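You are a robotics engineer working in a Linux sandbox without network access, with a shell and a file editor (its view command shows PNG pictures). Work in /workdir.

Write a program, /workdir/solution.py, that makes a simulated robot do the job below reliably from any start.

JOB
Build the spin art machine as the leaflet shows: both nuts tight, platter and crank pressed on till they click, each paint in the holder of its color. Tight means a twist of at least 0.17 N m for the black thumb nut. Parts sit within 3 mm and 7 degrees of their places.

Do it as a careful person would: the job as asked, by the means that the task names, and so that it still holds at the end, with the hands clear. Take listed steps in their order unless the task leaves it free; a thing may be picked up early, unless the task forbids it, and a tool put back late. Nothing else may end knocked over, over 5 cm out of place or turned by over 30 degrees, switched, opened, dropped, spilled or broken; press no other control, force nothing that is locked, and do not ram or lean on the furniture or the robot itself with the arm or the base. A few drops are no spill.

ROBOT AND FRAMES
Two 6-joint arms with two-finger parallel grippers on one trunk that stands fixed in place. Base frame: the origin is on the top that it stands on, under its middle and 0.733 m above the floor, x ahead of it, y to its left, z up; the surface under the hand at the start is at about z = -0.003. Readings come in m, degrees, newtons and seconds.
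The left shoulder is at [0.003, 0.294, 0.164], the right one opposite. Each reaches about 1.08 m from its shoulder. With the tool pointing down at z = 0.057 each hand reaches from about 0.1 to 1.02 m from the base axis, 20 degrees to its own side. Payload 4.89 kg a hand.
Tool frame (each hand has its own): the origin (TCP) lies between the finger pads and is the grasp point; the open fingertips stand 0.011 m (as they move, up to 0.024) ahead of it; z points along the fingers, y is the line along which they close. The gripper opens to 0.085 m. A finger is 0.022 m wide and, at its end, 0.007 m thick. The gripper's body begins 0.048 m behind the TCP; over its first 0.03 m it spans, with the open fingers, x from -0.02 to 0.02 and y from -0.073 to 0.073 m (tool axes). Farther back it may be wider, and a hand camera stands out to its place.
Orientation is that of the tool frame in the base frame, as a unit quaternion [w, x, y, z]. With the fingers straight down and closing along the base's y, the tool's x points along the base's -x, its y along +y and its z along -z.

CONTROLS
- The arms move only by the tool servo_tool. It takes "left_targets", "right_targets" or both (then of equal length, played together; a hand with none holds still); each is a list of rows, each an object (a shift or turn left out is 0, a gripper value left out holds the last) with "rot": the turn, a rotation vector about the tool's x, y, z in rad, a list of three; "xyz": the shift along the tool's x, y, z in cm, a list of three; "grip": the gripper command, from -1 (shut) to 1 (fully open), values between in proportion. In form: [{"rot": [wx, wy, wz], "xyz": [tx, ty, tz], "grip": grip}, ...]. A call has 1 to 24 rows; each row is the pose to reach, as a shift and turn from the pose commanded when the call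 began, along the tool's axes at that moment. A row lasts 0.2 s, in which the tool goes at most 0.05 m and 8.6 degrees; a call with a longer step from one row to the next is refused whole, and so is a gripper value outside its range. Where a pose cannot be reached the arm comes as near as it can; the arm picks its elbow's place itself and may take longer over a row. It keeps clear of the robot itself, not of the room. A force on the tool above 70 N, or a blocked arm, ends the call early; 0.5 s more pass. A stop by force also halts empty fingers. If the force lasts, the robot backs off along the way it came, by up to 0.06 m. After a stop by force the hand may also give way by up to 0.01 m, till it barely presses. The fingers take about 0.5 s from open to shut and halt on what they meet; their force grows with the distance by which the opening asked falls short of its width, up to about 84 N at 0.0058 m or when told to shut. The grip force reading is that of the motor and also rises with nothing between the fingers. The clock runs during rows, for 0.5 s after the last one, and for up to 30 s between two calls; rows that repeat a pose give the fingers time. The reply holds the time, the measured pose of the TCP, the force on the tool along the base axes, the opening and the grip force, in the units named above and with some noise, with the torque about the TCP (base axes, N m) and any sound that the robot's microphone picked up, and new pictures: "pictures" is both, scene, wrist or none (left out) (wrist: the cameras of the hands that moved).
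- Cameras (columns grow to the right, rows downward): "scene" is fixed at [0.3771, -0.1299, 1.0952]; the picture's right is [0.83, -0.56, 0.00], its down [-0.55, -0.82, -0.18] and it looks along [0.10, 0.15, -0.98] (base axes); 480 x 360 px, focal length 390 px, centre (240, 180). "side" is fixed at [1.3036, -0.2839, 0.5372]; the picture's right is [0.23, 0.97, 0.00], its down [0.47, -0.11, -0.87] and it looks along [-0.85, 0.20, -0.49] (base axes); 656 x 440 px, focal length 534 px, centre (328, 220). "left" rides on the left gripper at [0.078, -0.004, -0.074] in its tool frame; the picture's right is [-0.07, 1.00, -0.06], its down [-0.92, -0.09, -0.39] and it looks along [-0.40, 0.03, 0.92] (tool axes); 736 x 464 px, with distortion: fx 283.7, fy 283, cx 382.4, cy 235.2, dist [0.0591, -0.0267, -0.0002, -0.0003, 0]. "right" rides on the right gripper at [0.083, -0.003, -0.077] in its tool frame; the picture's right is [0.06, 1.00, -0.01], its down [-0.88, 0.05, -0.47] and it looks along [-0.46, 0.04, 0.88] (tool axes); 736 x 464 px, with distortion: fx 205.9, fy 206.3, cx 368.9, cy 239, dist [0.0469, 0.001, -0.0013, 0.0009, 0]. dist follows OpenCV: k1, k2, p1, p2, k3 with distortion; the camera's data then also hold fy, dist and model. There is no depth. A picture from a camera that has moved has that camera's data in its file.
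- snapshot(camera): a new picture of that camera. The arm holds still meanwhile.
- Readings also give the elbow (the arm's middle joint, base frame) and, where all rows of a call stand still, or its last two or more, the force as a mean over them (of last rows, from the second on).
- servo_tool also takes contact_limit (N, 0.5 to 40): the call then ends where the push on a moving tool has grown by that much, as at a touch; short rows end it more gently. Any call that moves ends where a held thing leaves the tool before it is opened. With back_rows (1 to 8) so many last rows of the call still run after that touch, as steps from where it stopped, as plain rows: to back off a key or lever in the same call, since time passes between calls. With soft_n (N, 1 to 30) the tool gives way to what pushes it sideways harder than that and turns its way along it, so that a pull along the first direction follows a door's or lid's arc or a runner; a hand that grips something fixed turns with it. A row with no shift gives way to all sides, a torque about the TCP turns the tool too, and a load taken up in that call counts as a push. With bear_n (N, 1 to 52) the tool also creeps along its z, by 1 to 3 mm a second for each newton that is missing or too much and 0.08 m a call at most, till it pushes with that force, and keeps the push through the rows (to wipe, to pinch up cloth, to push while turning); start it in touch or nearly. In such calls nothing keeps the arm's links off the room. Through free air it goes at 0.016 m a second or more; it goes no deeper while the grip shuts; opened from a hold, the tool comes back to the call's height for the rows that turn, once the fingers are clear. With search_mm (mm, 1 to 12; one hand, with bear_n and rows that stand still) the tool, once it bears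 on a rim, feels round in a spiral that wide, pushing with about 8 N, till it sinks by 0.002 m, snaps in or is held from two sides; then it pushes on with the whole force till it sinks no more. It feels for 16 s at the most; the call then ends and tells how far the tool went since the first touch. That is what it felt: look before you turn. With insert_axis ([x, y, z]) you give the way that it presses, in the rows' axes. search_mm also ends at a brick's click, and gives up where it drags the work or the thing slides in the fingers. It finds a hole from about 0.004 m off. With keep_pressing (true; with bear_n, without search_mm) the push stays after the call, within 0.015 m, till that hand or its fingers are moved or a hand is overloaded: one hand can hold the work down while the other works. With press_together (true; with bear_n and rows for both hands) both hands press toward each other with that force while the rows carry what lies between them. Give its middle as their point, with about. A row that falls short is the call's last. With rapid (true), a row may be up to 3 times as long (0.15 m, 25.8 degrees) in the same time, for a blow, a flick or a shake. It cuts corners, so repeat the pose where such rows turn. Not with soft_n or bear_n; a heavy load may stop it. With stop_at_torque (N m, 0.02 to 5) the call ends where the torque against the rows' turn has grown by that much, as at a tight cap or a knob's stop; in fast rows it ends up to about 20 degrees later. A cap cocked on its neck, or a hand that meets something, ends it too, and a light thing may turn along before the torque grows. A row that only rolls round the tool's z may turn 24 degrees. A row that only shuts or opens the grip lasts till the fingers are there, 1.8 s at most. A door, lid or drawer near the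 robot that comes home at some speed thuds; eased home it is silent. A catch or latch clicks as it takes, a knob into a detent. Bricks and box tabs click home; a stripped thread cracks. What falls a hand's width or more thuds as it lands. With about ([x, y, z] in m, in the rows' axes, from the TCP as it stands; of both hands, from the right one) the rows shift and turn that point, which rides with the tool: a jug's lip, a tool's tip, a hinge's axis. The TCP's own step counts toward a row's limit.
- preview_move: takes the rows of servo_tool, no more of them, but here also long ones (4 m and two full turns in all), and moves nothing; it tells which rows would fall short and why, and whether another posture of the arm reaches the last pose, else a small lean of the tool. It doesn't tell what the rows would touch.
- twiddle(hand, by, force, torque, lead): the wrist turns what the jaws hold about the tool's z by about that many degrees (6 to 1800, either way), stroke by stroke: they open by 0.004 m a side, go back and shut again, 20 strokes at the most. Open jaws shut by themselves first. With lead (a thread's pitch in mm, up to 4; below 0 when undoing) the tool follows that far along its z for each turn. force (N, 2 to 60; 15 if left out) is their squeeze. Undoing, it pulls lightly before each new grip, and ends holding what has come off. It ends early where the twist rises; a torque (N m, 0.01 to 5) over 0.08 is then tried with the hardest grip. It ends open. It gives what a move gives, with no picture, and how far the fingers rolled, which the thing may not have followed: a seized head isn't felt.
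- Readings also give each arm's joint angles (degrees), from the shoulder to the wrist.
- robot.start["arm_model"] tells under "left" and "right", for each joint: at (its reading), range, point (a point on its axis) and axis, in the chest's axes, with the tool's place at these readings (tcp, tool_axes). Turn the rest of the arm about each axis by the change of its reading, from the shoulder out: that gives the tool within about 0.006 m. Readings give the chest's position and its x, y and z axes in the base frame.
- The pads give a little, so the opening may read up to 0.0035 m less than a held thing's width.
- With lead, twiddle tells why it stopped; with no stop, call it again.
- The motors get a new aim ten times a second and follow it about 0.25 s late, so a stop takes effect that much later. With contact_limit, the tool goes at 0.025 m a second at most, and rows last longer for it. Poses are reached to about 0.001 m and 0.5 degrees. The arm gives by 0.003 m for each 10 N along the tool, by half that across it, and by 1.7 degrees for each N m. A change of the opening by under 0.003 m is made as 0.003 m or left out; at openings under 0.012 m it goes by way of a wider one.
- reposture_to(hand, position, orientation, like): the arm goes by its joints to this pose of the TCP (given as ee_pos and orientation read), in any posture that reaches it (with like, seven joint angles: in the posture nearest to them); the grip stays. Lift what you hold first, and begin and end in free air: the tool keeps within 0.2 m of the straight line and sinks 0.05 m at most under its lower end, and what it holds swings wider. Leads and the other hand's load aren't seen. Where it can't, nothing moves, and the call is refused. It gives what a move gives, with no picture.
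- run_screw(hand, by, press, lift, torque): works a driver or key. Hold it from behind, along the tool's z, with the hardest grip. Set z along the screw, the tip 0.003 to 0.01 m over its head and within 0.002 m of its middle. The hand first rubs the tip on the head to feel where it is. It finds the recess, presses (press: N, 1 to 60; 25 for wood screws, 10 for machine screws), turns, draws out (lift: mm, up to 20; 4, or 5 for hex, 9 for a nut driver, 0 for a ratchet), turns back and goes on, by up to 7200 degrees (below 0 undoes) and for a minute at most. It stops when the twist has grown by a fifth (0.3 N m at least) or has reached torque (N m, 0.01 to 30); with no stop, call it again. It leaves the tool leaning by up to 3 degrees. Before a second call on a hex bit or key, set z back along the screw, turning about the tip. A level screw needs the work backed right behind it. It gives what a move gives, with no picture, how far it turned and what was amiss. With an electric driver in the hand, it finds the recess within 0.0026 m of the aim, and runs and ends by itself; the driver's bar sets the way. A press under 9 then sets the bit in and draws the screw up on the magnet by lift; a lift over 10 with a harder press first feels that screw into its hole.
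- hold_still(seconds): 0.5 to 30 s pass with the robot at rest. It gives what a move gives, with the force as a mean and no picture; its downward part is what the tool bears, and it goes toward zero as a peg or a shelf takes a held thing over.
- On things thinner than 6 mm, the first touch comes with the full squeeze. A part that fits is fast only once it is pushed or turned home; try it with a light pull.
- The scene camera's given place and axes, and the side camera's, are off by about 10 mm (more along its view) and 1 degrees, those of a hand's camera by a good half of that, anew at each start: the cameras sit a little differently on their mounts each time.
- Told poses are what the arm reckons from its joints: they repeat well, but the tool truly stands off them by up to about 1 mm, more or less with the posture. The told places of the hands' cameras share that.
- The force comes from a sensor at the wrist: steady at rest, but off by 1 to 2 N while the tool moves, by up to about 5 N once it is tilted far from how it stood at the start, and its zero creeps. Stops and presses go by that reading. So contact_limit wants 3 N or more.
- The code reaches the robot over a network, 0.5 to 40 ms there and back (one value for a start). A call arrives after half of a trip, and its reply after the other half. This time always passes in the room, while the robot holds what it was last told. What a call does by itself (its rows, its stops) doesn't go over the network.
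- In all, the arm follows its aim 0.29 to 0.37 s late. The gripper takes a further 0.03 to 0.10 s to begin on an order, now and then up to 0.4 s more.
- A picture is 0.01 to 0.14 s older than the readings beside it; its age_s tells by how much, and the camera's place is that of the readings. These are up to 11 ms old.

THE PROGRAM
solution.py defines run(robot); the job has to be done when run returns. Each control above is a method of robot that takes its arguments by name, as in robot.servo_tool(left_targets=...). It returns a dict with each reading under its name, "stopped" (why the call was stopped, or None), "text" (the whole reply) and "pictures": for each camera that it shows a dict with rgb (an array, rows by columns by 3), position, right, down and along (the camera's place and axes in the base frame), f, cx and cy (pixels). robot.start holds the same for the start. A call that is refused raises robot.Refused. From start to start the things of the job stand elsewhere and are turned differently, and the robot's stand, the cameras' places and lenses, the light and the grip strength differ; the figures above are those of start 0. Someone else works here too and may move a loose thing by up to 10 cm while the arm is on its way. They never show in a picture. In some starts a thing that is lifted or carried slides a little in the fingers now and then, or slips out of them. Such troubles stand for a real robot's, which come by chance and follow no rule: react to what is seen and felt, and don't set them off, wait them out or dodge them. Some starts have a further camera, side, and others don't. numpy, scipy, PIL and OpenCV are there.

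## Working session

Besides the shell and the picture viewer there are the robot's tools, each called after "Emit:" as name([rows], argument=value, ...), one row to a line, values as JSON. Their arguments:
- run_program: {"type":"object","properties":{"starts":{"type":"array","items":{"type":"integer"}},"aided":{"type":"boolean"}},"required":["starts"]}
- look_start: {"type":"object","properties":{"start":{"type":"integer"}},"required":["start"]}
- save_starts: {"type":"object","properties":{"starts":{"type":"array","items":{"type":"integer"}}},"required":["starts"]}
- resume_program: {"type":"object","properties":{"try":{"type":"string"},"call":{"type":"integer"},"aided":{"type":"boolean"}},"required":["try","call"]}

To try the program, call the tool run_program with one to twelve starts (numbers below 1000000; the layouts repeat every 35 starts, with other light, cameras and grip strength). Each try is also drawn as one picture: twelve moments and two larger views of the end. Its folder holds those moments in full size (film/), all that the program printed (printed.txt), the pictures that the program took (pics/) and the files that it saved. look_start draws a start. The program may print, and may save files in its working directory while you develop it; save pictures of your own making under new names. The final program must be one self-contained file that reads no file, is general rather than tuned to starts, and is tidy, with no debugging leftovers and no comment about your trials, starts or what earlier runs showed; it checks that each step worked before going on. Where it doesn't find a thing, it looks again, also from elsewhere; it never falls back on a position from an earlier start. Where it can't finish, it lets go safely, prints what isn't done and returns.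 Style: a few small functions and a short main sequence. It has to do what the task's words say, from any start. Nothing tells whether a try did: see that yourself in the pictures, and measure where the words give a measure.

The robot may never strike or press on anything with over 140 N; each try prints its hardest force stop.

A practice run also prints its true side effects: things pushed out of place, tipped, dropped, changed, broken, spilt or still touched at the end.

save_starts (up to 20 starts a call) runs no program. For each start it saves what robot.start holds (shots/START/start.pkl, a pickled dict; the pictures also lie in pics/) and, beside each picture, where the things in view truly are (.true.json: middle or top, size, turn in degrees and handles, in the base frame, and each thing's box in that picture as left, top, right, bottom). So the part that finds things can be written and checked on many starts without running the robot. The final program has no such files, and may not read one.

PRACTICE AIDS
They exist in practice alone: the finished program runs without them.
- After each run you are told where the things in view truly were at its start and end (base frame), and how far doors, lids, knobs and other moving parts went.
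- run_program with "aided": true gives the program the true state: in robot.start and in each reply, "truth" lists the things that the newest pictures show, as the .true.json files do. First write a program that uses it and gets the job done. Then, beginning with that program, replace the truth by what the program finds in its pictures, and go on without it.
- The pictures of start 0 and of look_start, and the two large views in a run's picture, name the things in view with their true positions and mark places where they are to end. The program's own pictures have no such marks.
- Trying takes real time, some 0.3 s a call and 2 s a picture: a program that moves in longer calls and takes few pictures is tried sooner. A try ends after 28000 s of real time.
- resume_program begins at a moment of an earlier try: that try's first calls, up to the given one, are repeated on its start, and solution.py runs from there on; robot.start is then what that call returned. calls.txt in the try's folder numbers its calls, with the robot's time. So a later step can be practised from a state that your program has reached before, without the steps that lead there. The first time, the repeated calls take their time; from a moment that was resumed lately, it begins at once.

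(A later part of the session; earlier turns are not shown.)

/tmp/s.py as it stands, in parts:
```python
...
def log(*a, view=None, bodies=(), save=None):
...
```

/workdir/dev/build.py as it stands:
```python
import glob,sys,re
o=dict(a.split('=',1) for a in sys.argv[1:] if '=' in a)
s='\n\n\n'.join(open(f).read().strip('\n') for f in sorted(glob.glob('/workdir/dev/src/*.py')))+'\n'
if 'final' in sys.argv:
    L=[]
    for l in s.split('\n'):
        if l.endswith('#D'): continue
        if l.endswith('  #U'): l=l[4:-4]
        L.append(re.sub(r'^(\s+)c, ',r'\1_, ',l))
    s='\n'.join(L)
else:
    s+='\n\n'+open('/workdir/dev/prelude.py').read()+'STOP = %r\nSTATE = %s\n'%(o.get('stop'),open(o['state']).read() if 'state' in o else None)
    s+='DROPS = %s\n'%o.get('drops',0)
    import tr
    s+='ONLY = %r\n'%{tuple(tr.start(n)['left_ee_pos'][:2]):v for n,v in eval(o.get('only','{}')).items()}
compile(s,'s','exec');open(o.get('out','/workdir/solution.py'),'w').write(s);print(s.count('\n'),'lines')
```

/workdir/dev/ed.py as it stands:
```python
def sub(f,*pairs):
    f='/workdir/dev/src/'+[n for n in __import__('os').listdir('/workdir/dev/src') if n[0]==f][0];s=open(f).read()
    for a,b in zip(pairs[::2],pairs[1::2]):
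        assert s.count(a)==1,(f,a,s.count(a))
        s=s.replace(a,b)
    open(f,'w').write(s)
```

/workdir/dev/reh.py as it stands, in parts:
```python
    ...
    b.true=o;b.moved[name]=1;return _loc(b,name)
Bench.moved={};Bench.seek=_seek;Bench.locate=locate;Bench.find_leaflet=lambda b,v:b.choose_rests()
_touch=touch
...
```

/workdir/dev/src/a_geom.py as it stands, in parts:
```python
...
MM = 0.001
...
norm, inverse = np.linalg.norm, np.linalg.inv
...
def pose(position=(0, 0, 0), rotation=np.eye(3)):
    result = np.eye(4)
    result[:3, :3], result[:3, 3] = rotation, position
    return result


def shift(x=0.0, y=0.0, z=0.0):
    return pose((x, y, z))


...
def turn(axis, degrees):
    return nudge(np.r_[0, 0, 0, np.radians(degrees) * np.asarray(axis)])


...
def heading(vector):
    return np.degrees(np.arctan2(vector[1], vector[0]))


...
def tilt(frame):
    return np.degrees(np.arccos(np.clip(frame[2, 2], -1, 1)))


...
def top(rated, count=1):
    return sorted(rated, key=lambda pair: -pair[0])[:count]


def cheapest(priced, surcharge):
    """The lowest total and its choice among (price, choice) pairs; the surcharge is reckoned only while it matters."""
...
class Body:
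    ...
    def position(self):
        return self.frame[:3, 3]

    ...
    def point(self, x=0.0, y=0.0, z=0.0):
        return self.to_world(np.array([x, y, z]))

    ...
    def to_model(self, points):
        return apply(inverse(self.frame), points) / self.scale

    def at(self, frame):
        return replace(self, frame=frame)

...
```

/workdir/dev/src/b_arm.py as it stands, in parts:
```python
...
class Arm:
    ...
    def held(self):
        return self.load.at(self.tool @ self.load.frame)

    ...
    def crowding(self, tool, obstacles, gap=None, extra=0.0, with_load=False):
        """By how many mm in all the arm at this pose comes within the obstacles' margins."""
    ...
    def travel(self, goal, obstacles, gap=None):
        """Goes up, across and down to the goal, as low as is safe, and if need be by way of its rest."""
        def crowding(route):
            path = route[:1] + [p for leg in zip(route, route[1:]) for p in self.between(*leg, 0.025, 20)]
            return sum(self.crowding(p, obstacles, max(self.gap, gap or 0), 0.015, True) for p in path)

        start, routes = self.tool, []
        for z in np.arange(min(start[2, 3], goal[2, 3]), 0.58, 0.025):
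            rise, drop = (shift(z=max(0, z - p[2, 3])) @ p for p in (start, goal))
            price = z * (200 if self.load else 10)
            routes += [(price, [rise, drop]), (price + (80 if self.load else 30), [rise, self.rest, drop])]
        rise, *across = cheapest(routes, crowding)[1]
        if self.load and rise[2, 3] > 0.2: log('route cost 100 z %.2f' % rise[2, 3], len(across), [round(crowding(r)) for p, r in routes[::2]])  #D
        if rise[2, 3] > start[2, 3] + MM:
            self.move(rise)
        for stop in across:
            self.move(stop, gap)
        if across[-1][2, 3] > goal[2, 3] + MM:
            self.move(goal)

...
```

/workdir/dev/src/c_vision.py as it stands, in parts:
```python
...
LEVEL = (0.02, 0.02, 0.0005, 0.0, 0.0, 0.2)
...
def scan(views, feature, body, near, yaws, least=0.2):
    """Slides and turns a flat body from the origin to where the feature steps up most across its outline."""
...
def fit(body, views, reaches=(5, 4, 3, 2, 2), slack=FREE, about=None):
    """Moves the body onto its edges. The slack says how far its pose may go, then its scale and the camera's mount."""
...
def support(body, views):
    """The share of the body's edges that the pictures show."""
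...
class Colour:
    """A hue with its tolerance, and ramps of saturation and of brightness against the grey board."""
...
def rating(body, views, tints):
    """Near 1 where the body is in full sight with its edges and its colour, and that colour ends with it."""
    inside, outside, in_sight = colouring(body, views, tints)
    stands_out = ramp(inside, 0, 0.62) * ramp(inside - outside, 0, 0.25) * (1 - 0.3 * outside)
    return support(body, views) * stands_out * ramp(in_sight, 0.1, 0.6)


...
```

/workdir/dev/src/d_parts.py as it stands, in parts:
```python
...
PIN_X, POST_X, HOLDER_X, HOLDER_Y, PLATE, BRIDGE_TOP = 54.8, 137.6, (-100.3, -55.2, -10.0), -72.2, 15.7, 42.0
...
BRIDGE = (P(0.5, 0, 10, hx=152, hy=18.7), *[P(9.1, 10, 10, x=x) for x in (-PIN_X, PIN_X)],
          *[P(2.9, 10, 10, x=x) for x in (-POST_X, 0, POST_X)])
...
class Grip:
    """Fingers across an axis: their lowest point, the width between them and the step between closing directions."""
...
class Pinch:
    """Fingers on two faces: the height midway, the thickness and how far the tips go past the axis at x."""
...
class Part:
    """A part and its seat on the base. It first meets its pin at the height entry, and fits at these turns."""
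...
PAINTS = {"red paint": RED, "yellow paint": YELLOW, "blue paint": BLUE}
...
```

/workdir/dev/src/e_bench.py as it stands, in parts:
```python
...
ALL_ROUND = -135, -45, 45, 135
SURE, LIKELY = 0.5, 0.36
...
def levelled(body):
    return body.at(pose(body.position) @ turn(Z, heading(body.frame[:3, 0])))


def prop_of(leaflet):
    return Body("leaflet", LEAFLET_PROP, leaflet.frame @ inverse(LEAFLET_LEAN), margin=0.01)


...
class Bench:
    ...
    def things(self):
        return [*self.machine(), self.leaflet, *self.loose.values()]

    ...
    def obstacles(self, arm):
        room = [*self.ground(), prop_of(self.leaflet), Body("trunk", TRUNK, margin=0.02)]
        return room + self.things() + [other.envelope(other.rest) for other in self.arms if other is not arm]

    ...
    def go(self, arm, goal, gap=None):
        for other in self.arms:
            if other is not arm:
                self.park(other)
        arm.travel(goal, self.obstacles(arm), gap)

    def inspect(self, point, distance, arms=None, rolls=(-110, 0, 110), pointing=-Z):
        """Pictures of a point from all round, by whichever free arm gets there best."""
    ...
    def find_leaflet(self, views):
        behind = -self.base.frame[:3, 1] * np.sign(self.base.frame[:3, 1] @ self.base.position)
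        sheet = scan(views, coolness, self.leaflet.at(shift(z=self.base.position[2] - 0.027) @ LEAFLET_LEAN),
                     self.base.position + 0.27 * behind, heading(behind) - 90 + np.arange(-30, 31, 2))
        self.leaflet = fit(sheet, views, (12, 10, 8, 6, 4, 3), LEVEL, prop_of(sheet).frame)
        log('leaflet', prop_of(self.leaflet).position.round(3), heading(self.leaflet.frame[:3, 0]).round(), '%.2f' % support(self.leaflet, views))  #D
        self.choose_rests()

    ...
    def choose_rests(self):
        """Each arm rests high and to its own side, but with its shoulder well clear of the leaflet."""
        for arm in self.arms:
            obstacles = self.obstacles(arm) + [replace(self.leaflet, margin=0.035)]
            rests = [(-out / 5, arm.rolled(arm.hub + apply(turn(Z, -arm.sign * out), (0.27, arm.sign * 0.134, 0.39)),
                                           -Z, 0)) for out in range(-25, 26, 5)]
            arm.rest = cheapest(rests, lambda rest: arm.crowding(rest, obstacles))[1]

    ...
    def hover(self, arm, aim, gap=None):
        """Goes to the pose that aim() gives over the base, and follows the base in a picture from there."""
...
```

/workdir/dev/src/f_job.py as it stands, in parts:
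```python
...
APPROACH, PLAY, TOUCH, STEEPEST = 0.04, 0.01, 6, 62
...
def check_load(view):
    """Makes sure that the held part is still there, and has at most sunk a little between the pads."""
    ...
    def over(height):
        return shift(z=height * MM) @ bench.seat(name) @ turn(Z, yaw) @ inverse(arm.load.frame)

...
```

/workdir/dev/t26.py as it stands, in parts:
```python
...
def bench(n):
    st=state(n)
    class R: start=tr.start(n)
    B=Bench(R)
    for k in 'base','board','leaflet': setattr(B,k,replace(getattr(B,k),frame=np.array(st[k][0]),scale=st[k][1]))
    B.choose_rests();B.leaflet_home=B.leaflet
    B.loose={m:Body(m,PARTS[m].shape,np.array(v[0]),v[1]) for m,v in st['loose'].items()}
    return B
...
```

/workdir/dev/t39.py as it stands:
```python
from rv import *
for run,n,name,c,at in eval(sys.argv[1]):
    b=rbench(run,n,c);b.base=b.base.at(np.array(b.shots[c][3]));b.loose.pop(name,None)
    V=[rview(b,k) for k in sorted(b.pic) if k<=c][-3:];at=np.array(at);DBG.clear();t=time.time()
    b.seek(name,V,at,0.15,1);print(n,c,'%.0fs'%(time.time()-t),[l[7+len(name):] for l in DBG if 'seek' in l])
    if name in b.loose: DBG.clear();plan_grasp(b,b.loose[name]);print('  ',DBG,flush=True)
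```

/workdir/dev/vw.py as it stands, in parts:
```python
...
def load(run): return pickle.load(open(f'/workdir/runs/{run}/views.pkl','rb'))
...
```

```bash
cd /workdir/dev; python - <<'E'
from ed import sub
sub('d','''    past: float = 3.0
''','''    past: float = 3.0
    yaws: range = range(0, 360, 6)
''','itertools.product(range(0, 360, 6), (90, -90)','itertools.product(self.yaws, (90, -90)',
'''    "bridge": Part(BRIDGE, Colour(22, 16, (0.25, 0.5)), (Grip(2, 38.4, step=180), Pinch(5, 10, past=-3)),
                   (0, 0, 32), 60, range(0, 360, 180)),
''','''    "bridge": Part(BRIDGE, Colour(22, 16, (0.25, 0.5)),
                   (*[Grip(2, 38.4, x, step=180) for x in (0, -27, 27)], Pinch(5, 10, yaws=range(90, 360, 180))),
                   (0, 0, 32), 60, range(0, 360, 180)),
''')
sub('e','''    """Finds a long flat part: on the board if it lies there, else with one end or both propped up."""
''','''    """Finds a long flat part: flat on the board if it lies so, else canted, or with one end or both propped up."""
''','''        found = fit(scan(views, colour, propped, spot, range(0, 360, 3), 0), views, (10, 8, 6, 4, 3, 2))
        found = fit(levelled(found), views, (2, 2), LEVEL) if tilt(found.frame) < 2 else fit(found, views)
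        best = top([best, (rating(found, views, tints), found)])[0]
        if best[0] > SURE:
            break
    return best
''','''        rough = scan(views, colour, propped, spot, range(0, 360, 3), 0)
        for cant in 0, 80, -80:
            found = body.at(shift(z=0.015 * bool(cant)) @ rough.frame @ turn(X, cant))
            found = fit(found, views, (10, 8, 6, 4, 3, 2))
            found = fit(levelled(found), views, (2, 2), LEVEL) if tilt(found.frame) < 2 else fit(found, views)
            best = top([best, (rating(found, views, tints), found)])[0]
            if best[0] > 0.65:
                return best
    return best
''')
sub('f','''    bench.go(arm, tool @ shift(z=-APPROACH), width + PLAY)
''','''    others = [other for other in bench.things() if other is not body]
    gap = cheapest([(0, width + PLAY), (1, width + 0.4 * PLAY)], lambda gap: arm.crowding(tool, others, gap))[1]
    log('  opening', round((gap - width) / MM))  #D
    bench.go(arm, tool @ shift(z=-APPROACH), gap)
''','''    check_load(bench.hover(arm, lambda: over(free + 22)))
''','''    if name in PAINTS:
        come_alongside(bench, arm, over(free + 22))
    check_load(bench.hover(arm, lambda: over(free + 22)))
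''','''def insert(bench, arm):
''','''def come_alongside(bench, arm, goal):
    """Carries a paint to the outer side of its holder, so that it goes round the machine rather than over it."""
    stops = [(-100 * out, pose(-out * bench.base.frame[:3, 1]) @ goal) for out in (0, 0.03, 0.05, 0.07)]
    c, stop = cheapest(stops, lambda tool: arm.crowding(tool, bench.obstacles(arm), extra=0.015, with_load=True))
    log('along cost %.0f' % (c + 107), (norm((stop - goal)[:3, 3])).round(2))  #D
    bench.go(arm, stop)


def insert(bench, arm):
''')
E
export OMP_NUM_THREADS=1; (python t39.py "[(20,158,'bridge',254,(.554,-.407,0)),(20,158,'bridge',234,(.546,-.07,0)),(20,155,'bridge',236,(.5,0,0))]" > o0 2>&1 & python t39.py "[(19,128,'bridge',286,(.466,.028,.048)),(19,136,'bridge',218,(.491,.035,.05)),(19,116,'bridge',227,(.542,-.012,.01))]" > o1 2>&1; wait); cat o0 o1; grep -h "seek bridge" ../runs/01[6-7]*/log.txt | awk '{for(i=1;i<=NF;i++) if($i~/^\(array/) print $(i-1)}' | sort | uniq -c | tr '\n' ' '; sed -i 's/rise\[2, 3\] > 0.2:/rise[2, 3] > 0.14 and "paint" in self.load.name:/; s/, \[round(crowding(r)) for p, r in routes\[::2\]\])/)/' src/b_arm.py; timeout 450 bash rh "[0,2,13,17,19,23,30,32]" v | grep "##\|along\|route\|pai.*{\|yellowp.*{"
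```

```text
158 254 36s [' [ 0.508 -0.418] 0.48 (array([ 0.5358, -0.4249,  0.0267]), 83)', ' [ 0.608 -0.422] 0.48 (array([ 0.5358, -0.4249,  0.0267]), 83)']
   ['grasp bridge at [ 0.5359 -0.4202  0.0261] tilt 83 right cost 31.6 pitch 90 tooltilt 7 gripz 5 crowd 0.0 leaf 0']
158 234 8s [' [ 0.496 -0.126] 0.80 (array([ 0.546 , -0.0701,  0.0516]), 53)']
   ['grasp bridge at [ 0.5478 -0.0735  0.0488] tilt 53 right cost 39.4 pitch 90 tooltilt 39 gripz 5 crowd 0.0 leaf 0']
155 236 2s [' [ 0.48  -0.062] 0.71 (array([ 0.4993, -0.005 ,  0.0446]), 6)']
   ['grasp bridge at [ 0.4992 -0.0054  0.0399] tilt 6 right cost 16.4 pitch -12 tooltilt 7 gripz 2 crowd 0.2 leaf 0']
128 286 13s [' [0.46 0.09] 0.70 (array([0.469 , 0.0278, 0.0687]), 43)']
   ['grasp bridge at [0.4657 0.0277 0.0652] tilt 43 left cost 69.8 pitch 90 tooltilt 47 gripz 5 crowd 0.0 leaf 38']
136 218 10s [' [ 0.496 -0.01 ] 0.77 (array([0.5066, 0.0334, 0.0636]), 11)']
   ['grasp bridge at [0.5062 0.0342 0.0591] tilt 11 left cost 7.4 pitch 0 tooltilt 11 gripz 2 crowd 0.0 leaf 0']
116 227 56s [' [ 0.504 -0.058] 0.39 (array([ 0.6018, -0.0167,  0.037 ]), 90)', ' [0.62 0.09] 0.39 (array([ 0.6018, -0.0167,  0.037 ]), 90)', ' [ 0.6   -0.138] 0.39 (array([ 0.6018, -0.0167,  0.037 ]), 90)']
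   ['grasp bridge at [ 0.6067 -0.0172  0.037 ] tilt 90 right cost 51.0 pitch 90 tooltilt 0 gripz 5 crowd 2.8 leaf 0']
      3 0.01       5 0.02       2 0.03       1 0.04       1 0.05       1 0.07       6 0.10       1 0.11       1 0.14       2 0.16       1 0.17       1 0.18       1 0.19       1 0.24       1 0.26       1 0.29       1 0.57       1 0.61       3 0.63       1 0.66       1 0.69       2 0.70       3 0.71       2 0.72       1 0.73       2 0.74       2 0.75       1 0.76       2 0.77       3 0.78       2 0.79       1 0.80       2 0.81       3 0.82       1 0.83       1 0.84       1 0.85       2 0.86       2 0.87       2 0.88       5 0.89 ## 0 The spin art machine is built. 1209 s robot, 70 cpu
   redpain along cost 100 0.07
   redpain route cost 100 z 0.16 1
   yellowp along cost 100 0.07
   yellowp route cost 100 z 0.16 1
   bluepai along cost 100 0.07
## 13 The spin art machine is built. 1158 s robot, 44 cpu
   redpain along cost 102 0.05
   yellowp route cost 100 z 0.15 1
   yellowp along cost 100 0.07
   bluepai along cost 100 0.07
## 19 The spin art machine is built. 1125 s robot, 71 cpu
   redpain along cost 100 0.07
   yellowp along cost 100 0.07
   yellowp route cost 100 z 0.15 1
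   bluepai along cost 100 0.07
## 30 The spin art machine is built. 1164 s robot, 66 cpu
   redpain along cost 100 0.07
   yellowp along cost 100 0.07
   yellowp route cost 100 z 0.16 1
   bluepai along cost 100 0.07
## 2 The spin art machine is built. 1132 s robot, 41 cpu
   redpain along cost 100 0.07
   yellowp along cost 100 0.07
   bluepai l pick {leaflet: (1, 1)}
   bluepai l set_gap<pick {leaflet: (1, 1)}
   bluepai l lift<pick {leaflet: (6, 1)}
   bluepai l travel<inspect<locate<locate<pick {blue paint: (1, 6)}
   bluepai along cost 100 0.07
## 17 The spin art machine is built. 1014 s robot, 31 cpu
   redpain along cost 100 0.07
   yellowp along cost 102 0.05
   bluepai along cost 100 0.07
## 23 The spin art machine is built. 1217 s robot, 71 cpu
   redpain along cost 100 0.07
   redpain route cost 100 z 0.15 1
   yellowp along cost 101 0.07
   yellowp route cost 100 z 0.17 1
   bluepai along cost 102 0.05
   bluepai route cost 100 z 0.15 1
## 32 The spin art machine is built. 1213 s robot, 95 cpu
   redpain along cost 104 0.05
   redpain route cost 100 z 0.20 1
   yellowp along cost 102 0.05
   yellowp route cost 100 z 0.22 1
   yellowp l travel<come_alongside<insert {leaflet: (6, 1)}
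   bluepai l travel<inspect<locate<locate<pick {leaflet: (6, 1)}
   bluepai along cost 100 0.07
   bluepai route cost 100 z 0.25 1
   bluepai l travel<come_alongside<insert {leaflet: (4, 1)}
   bluepai r travel<inspect<refind_leaflet<slide_leaflet<restore_leaflet<clear_up {leaflet: (4, 1)}
```

```bash
cd /workdir/runs; awk '/===== red/{f=1} f{print}' 017_start124/log.txt | grep -v " up " | cut -c1-150 | head -16; grep "calibrated\|board" 017_start124/log.txt | cut -c1-150; grep -n "" 017_start124/calls.txt | sed -n '/^4[0-9][0-9]:/p' | head -0
```

```text
 525 1366 ===== red paint
 525 1366 inspect [0.206 0.272 0.006] left cost 5 dist 0.11 [-0.12  0.21 -0.97]
 533 1380   seek red paint [0.204 0.274] 0.66 (array([0.2065, 0.2724, 0.0335]), 0)
 533 1380 grasp red paint at [0.2065 0.2724 0.0056] tilt 0 left cost 3.6 pitch -12 tooltilt 12 gripz 18 crowd 0.0 leaf 0
 538 1393   before grasp 0.64 [-0.1  0.   0. ] [o075]
 539 1396   short by 0.1 None
 540 1398   gap 22.2 of 22.2 20.1 [-0.8  0.   0.3]
 543 1406 TROUBLE something slipped out of the left hand
 545 1409 inspect [ 0.43  -0.022  0.006] right cost 5 dist 0.11 [-0. -0. -1.]
 553 1424   seek red paint [0.408 0.006] 0.51 (array([ 0.4055, -0.005 ,  0.0241]), 60)
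 553 1424 grasp red paint at [0.4134 0.0132 0.0143] tilt 60 left cost 9.7 pitch 45 tooltilt 15 gripz 18 crowd 0.0 leaf 0
 556 1438   before grasp 0.25 [ 0.4 -0.8  0. ] [o076]
 557 1441   short by -0.4 None
 558 1442   gap 22.2 of 22.2 20.1 [-0.4  0.4 -0.6]
 560 1445 TROUBLE something slipped out of the left hand
 562 1449     heard thud
  45   62 calibrated left [-2.  1. -4. -8.  1.  1.] [ 0.4124 -0.1232  0.0202] 0.9309 0.74
  71  100 calibrated right [ 1. -6. 13. -8. -4. -6.] [ 0.4128 -0.1228  0.0208] 0.9314 0.58
  92  133 board [ 0.4439 -0.092   0.0062] 137.0 leaflet [ 0.186 -0.247] 130.0
```

```bash
cd /workdir/dev; python - <<'E'
from ed import sub
sub('f','''    stops = [(-100 * out, pose(-out * bench.base.frame[:3, 1]) @ goal) for out in (0, 0.03, 0.05, 0.07)]
    c, stop = cheapest(stops, lambda tool: arm.crowding(tool, bench.obstacles(arm), extra=0.015, with_load=True))
    log('along cost %.0f' % (c + 107), (norm((stop - goal)[:3, 3])).round(2))  #D
    bench.go(arm, stop)
''','''    x, y, _ = bench.base.to_model(arm.held.position)
    holder_x = bench.seats[arm.load.name][0]
    for along in [np.sign(x) * 200] * bool(y > HOLDER_Y) + [holder_x]:
        stops = [(-out / 10, pose(bench.base.point(along, -out) - bench.base.point(holder_x)) @ goal)
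                 for out in (0, 30, 50, 70)]
        price, stop = cheapest(stops, lambda tool: arm.crowding(tool, bench.obstacles(arm), None, 0.015, True))
        log('along cost %.0f' % (price + 107), along)  #D
        if price < 1:
            bench.go(arm, stop)
''')
E
timeout 570 bash rh "[0,2,13,17,19,23,30,32]" v | grep "##\|along\|route\|pai.*{\|yellowp.*{" | sed 's/ cost / /' | tr -s ' ' | tr '\n' ';' | sed 's/##/\n##/g'
```

```text
## 0 The spin art machine is built. 1210 s robot, 82 cpu; redpain along 100 200.0; redpain along 100 -100.3; yellowp along 100 200.0; yellowp route 100 z 0.16 1; yellowp along 100 -55.2; bluepai along 100 -10.0;
## 13 The spin art machine is built. 1161 s robot, 45 cpu; redpain along 100 200.0; redpain along 102 -100.3; yellowp route 100 z 0.15 1; yellowp along 100 -200.0; yellowp along 100 -55.2; bluepai along 100 -10.0;
## 19 The spin art machine is built. 1126 s robot, 65 cpu; redpain along 100 -100.3; yellowp along 100 200.0; yellowp along 100 -55.2; bluepai along 100 -10.0;
## 30 The spin art machine is built. 1164 s robot, 62 cpu; redpain along 100 -100.3; yellowp along 100 200.0; yellowp along 100 -55.2; bluepai along 100 -10.0;
## 2 The spin art machine is built. 1134 s robot, 49 cpu; redpain along 100 -100.3; yellowp along 100 -55.2; bluepai l pick {leaflet: (1, 1)}; bluepai l set_gap<pick {leaflet: (1, 1)}; bluepai l lift<pick {leaflet: (6, 1)}; bluepai l travel<inspect<locate<locate<pick {blue paint: (1, 6)}; bluepai along 100 200.0; bluepai along 100 -10.0;
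## 17 The spin art machine is built. 1014 s robot, 36 cpu; redpain along 100 -100.3; yellowp along 102 -55.2; bluepai along 100 -10.0;
## 23 The spin art machine is built. 1216 s robot, 65 cpu; redpain along 100 -200.0; redpain along 100 -100.3; yellowp along 100 -200.0; yellowp route 100 z 0.15 1; yellowp along 100 -55.2; bluepai along 100 -200.0; bluepai along 102 -10.0;
## 32 The spin art machine is built. 1217 s robot, 92 cpu; redpain along 107 200.0; redpain l travel<come_alongside<insert {leaflet: (3, 1)}; redpain l travel<come_alongside<insert {leaflet: (3, 1)}; redpain l travel<come_alongside<insert {leaflet: (3, 1)}; redpain along 103 -100.3; redpain route 100 z 0.20 1; redpain l travel<come_alongside<insert {leaflet: (5, 1)}; yellowp along 102 -55.2; yellowp route 100 z 0.22 1; yellowp l travel<come_alongside<insert {leaflet: (6, 1)}; bluepai l travel<inspect<locate<locate<pick {leaflet: (6, 1)}; bluepai along 100 -10.0; bluepai route 100 z 0.25 1; bluepai l travel<come_alongside<insert {leaflet: (4, 1)}; bluepai r travel<inspect<refind_leaflet<slide_leaflet<restore_leaflet<clear_up {leaflet: (4, 1)};
```

```bash
cd /workdir/dev; python - <<'E'
from ed import sub
sub('f','bool(y > HOLDER_Y)','bool(y > HOLDER_Y + 25)','stops = [(-out / 10,','stops = [(-out / 100,')
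E
timeout 400 bash rh "[32,26]"; python build.py final; awk 'length>120{print FILENAME": "FNR}' ../solution.py; python build.py
```

```text
## 32 The spin art machine is built. 1213 s robot, 104 cpu
   orangeg r travel<pick {leaflet: (3, 1)}
   orangeg r travel<hover<insert {leaflet: (3, 1)}
   firstnu r travel<pick {leaflet: (2, 1)}
   firstnu r travel<hover<insert {leaflet: (1, 1)}
   crank grasp crank at [ 0.6278 -0.301 0.0127] tilt 89 right cost 38.0 pitch 62 tooltilt 27 gripz 10 crowd 0.0 leaf 26
   crank make room cost 7.3
   crank slide leaflet left cost 15.0 [ 0. 0.2 -1. 0.3] by [0.02 0.03 0. ] 0
   redpain along cost 107 -100.3
   redpain route cost 100 z 0.18 1
   yellowp along cost 106 -55.2
   yellowp route cost 100 z 0.22 1
   yellowp l travel<come_alongside<insert {leaflet: (6, 1)}
   bluepai l travel<inspect<locate<locate<pick {leaflet: (6, 1)}
   bluepai along cost 106 -10.0
   bluepai route cost 100 z 0.25 1
   bluepai l travel<come_alongside<insert {leaflet: (4, 1)}
   bluepai slide leaflet right cost 15.3 [ 0. -0.2 -1. 0.3] by [-0.02 -0.03 0. ] 0
   bluepai r travel<inspect<refind_leaflet<slide_leaflet<restore_leaflet<clear_up {leaflet: (4, 1)}
## 26 The spin art machine is built. 1159 s robot, 97 cpu
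   orangeg l pick {leaflet: (4, 1)}
   orangeg l set_gap<pick {leaflet: (4, 1)}
   crank grasp crank at [ 0.6764 -0.4088 0.0188] tilt 99 right cost 78.5 pitch 135 tooltilt 36 gripz 15 crowd 1.8 leaf 47
   crank make room cost 10.0
   crank slide leaflet left cost 15.3 [ 0. 0.2 -1. 0.3] by [0.06 0.08 0. ] 0
   redpain along cost 106 200.0
   redpain along cost 106 -100.3
   yellowp along cost 106 -55.2
   bluepai along cost 106 -10.0
   bluepai slide leaflet left cost 15.3 [ 0. 0.2 -1. 0.3] by [-0.06 -0.08 -0. ] 0
   bluepai r travel<inspect<refind_leaflet<slide_leaflet<restore_leaflet<clear_up {leaflet: (-5, 1)}
1662 lines
1789 lines
```

```bash
cd /workdir/dev; python - <<'E'
from ed import sub
sub('e','''        self.leaflet = fit(sheet, views, (12, 10, 8, 6, 4, 3), LEVEL, prop_of(sheet).frame)
        log('leaflet', prop_of(self.leaflet).position.round(3), heading(self.leaflet.frame[:3, 0]).round(), '%.2f' % support(self.leaflet, views))  #D
        self.choose_rests()

    def refind_leaflet(self):
        expected, views = self.leaflet, self.inspect(prop_of(self.leaflet).point(y=-200), 0.36, None, ALL_ROUND)
        with suppress(Trouble):
            self.find_leaflet(views)
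        log('  expected', prop_of(expected).position.round(3), '%.2f' % support(expected, views), view=views[1], bodies=[expected])  #D
        if support(self.leaflet, views) < 0.3:
            self.leaflet = expected
            self.choose_rests()
''','''        return fit(sheet, views, (12, 10, 8, 6, 4, 3), LEVEL, prop_of(sheet).frame)

    def note_leaflet(self, views):
        self.leaflet = self.leaflet_home = self.find_leaflet(views)
        log('leaflet', prop_of(self.leaflet).position.round(3), heading(self.leaflet.frame[:3, 0]).round(), '%.2f' % support(self.leaflet, views))  #D
        self.choose_rests()

    def refind_leaflet(self):
        views = self.inspect(prop_of(self.leaflet).point(y=-200), 0.36, None, ALL_ROUND)
        log('  expected', prop_of(self.leaflet).position.round(3), '%.2f' % support(self.leaflet, views), view=views[1], bodies=[self.leaflet])  #D
        with suppress(Trouble):
            sheet = self.find_leaflet(views)
            log('leaflet', prop_of(sheet).position.round(3), heading(sheet.frame[:3, 0]).round(), '%.2f' % support(sheet, views))  #D
            if support(sheet, views) > 0.3:
                self.leaflet = sheet
        self.choose_rests()
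''','''            obstacles = self.obstacles(arm) + [replace(self.leaflet, margin=0.035)]
''','''            obstacles = self.obstacles(arm) + [replace(at, margin=0.035) for at in {self.leaflet, self.leaflet_home}]
''','''        self.find_leaflet(views)
        views += [view for arm''','''        self.note_leaflet(views)
        views += [view for arm''','''        self.find_leaflet(views)
        self.leaflet_home = self.leaflet
''','''        self.note_leaflet(views)
''')
E
sed -i 's/Bench.find_leaflet=lambda b,v:b.choose_rests()/Bench.find_leaflet=lambda b,v:copy(b.leaflet)/' reh.py; timeout 570 bash rh "[32,26,1,9,11,14,15,23,34,3]" | grep "##\|leaflet:"
```

```text
## 32 The spin art machine is built. 1211 s robot, 108 cpu
   orangeg r travel<pick {leaflet: (3, 1)}
   orangeg r travel<hover<insert {leaflet: (3, 1)}
   firstnu r travel<pick {leaflet: (2, 1)}
   firstnu r travel<hover<insert {leaflet: (1, 1)}
   yellowp l travel<come_alongside<insert {leaflet: (6, 1)}
   bluepai l travel<inspect<locate<locate<pick {leaflet: (6, 1)}
   bluepai l travel<come_alongside<insert {leaflet: (4, 1)}
## 1 The spin art machine is built. 1145 s robot, 62 cpu
## 11 The spin art machine is built. 1158 s robot, 61 cpu
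## 15 The spin art machine is built. 1134 s robot, 59 cpu
## 34 The spin art machine is built. 1151 s robot, 87 cpu
   purpleg r pick {leaflet: (5, 1)}
   purpleg r set_gap<pick {leaflet: (5, 1)}
   orangeg r pick {leaflet: (3, 1)}
   orangeg r set_gap<pick {leaflet: (3, 1)}
   crank r pick {leaflet: (5, 6)}
   crank r set_gap<pick {leaflet: (5, 6)}
## 26 The spin art machine is built. 1153 s robot, 100 cpu
   orangeg l pick {leaflet: (4, 1)}
   orangeg l set_gap<pick {leaflet: (4, 1)}
## 9 The spin art machine is built. 1136 s robot, 69 cpu
## 14 The spin art machine is built. 1155 s robot, 80 cpu
   crank r travel<pick {leaflet: (3, 1)}
   crank r pick {leaflet: (4, 1)}
   crank r set_gap<pick {leaflet: (5, 1)}
   crank r lift<pick {leaflet: (6, 1)}
## 23 The spin art machine is built. 1215 s robot, 80 cpu
## 3 The spin art machine is built. 1120 s robot, 45 cpu
```

```bash
cd /workdir/dev; python build.py final; awk 'length>120{print FILENAME": "FNR}' ../solution.py; python build.py; tail -4 ../solution.py; rm -rf src_bak6; cp -r src src_bak6
```

```text
1664 lines
1792 lines
STOP = None
STATE = None
DROPS = 0
ONLY = {}
```

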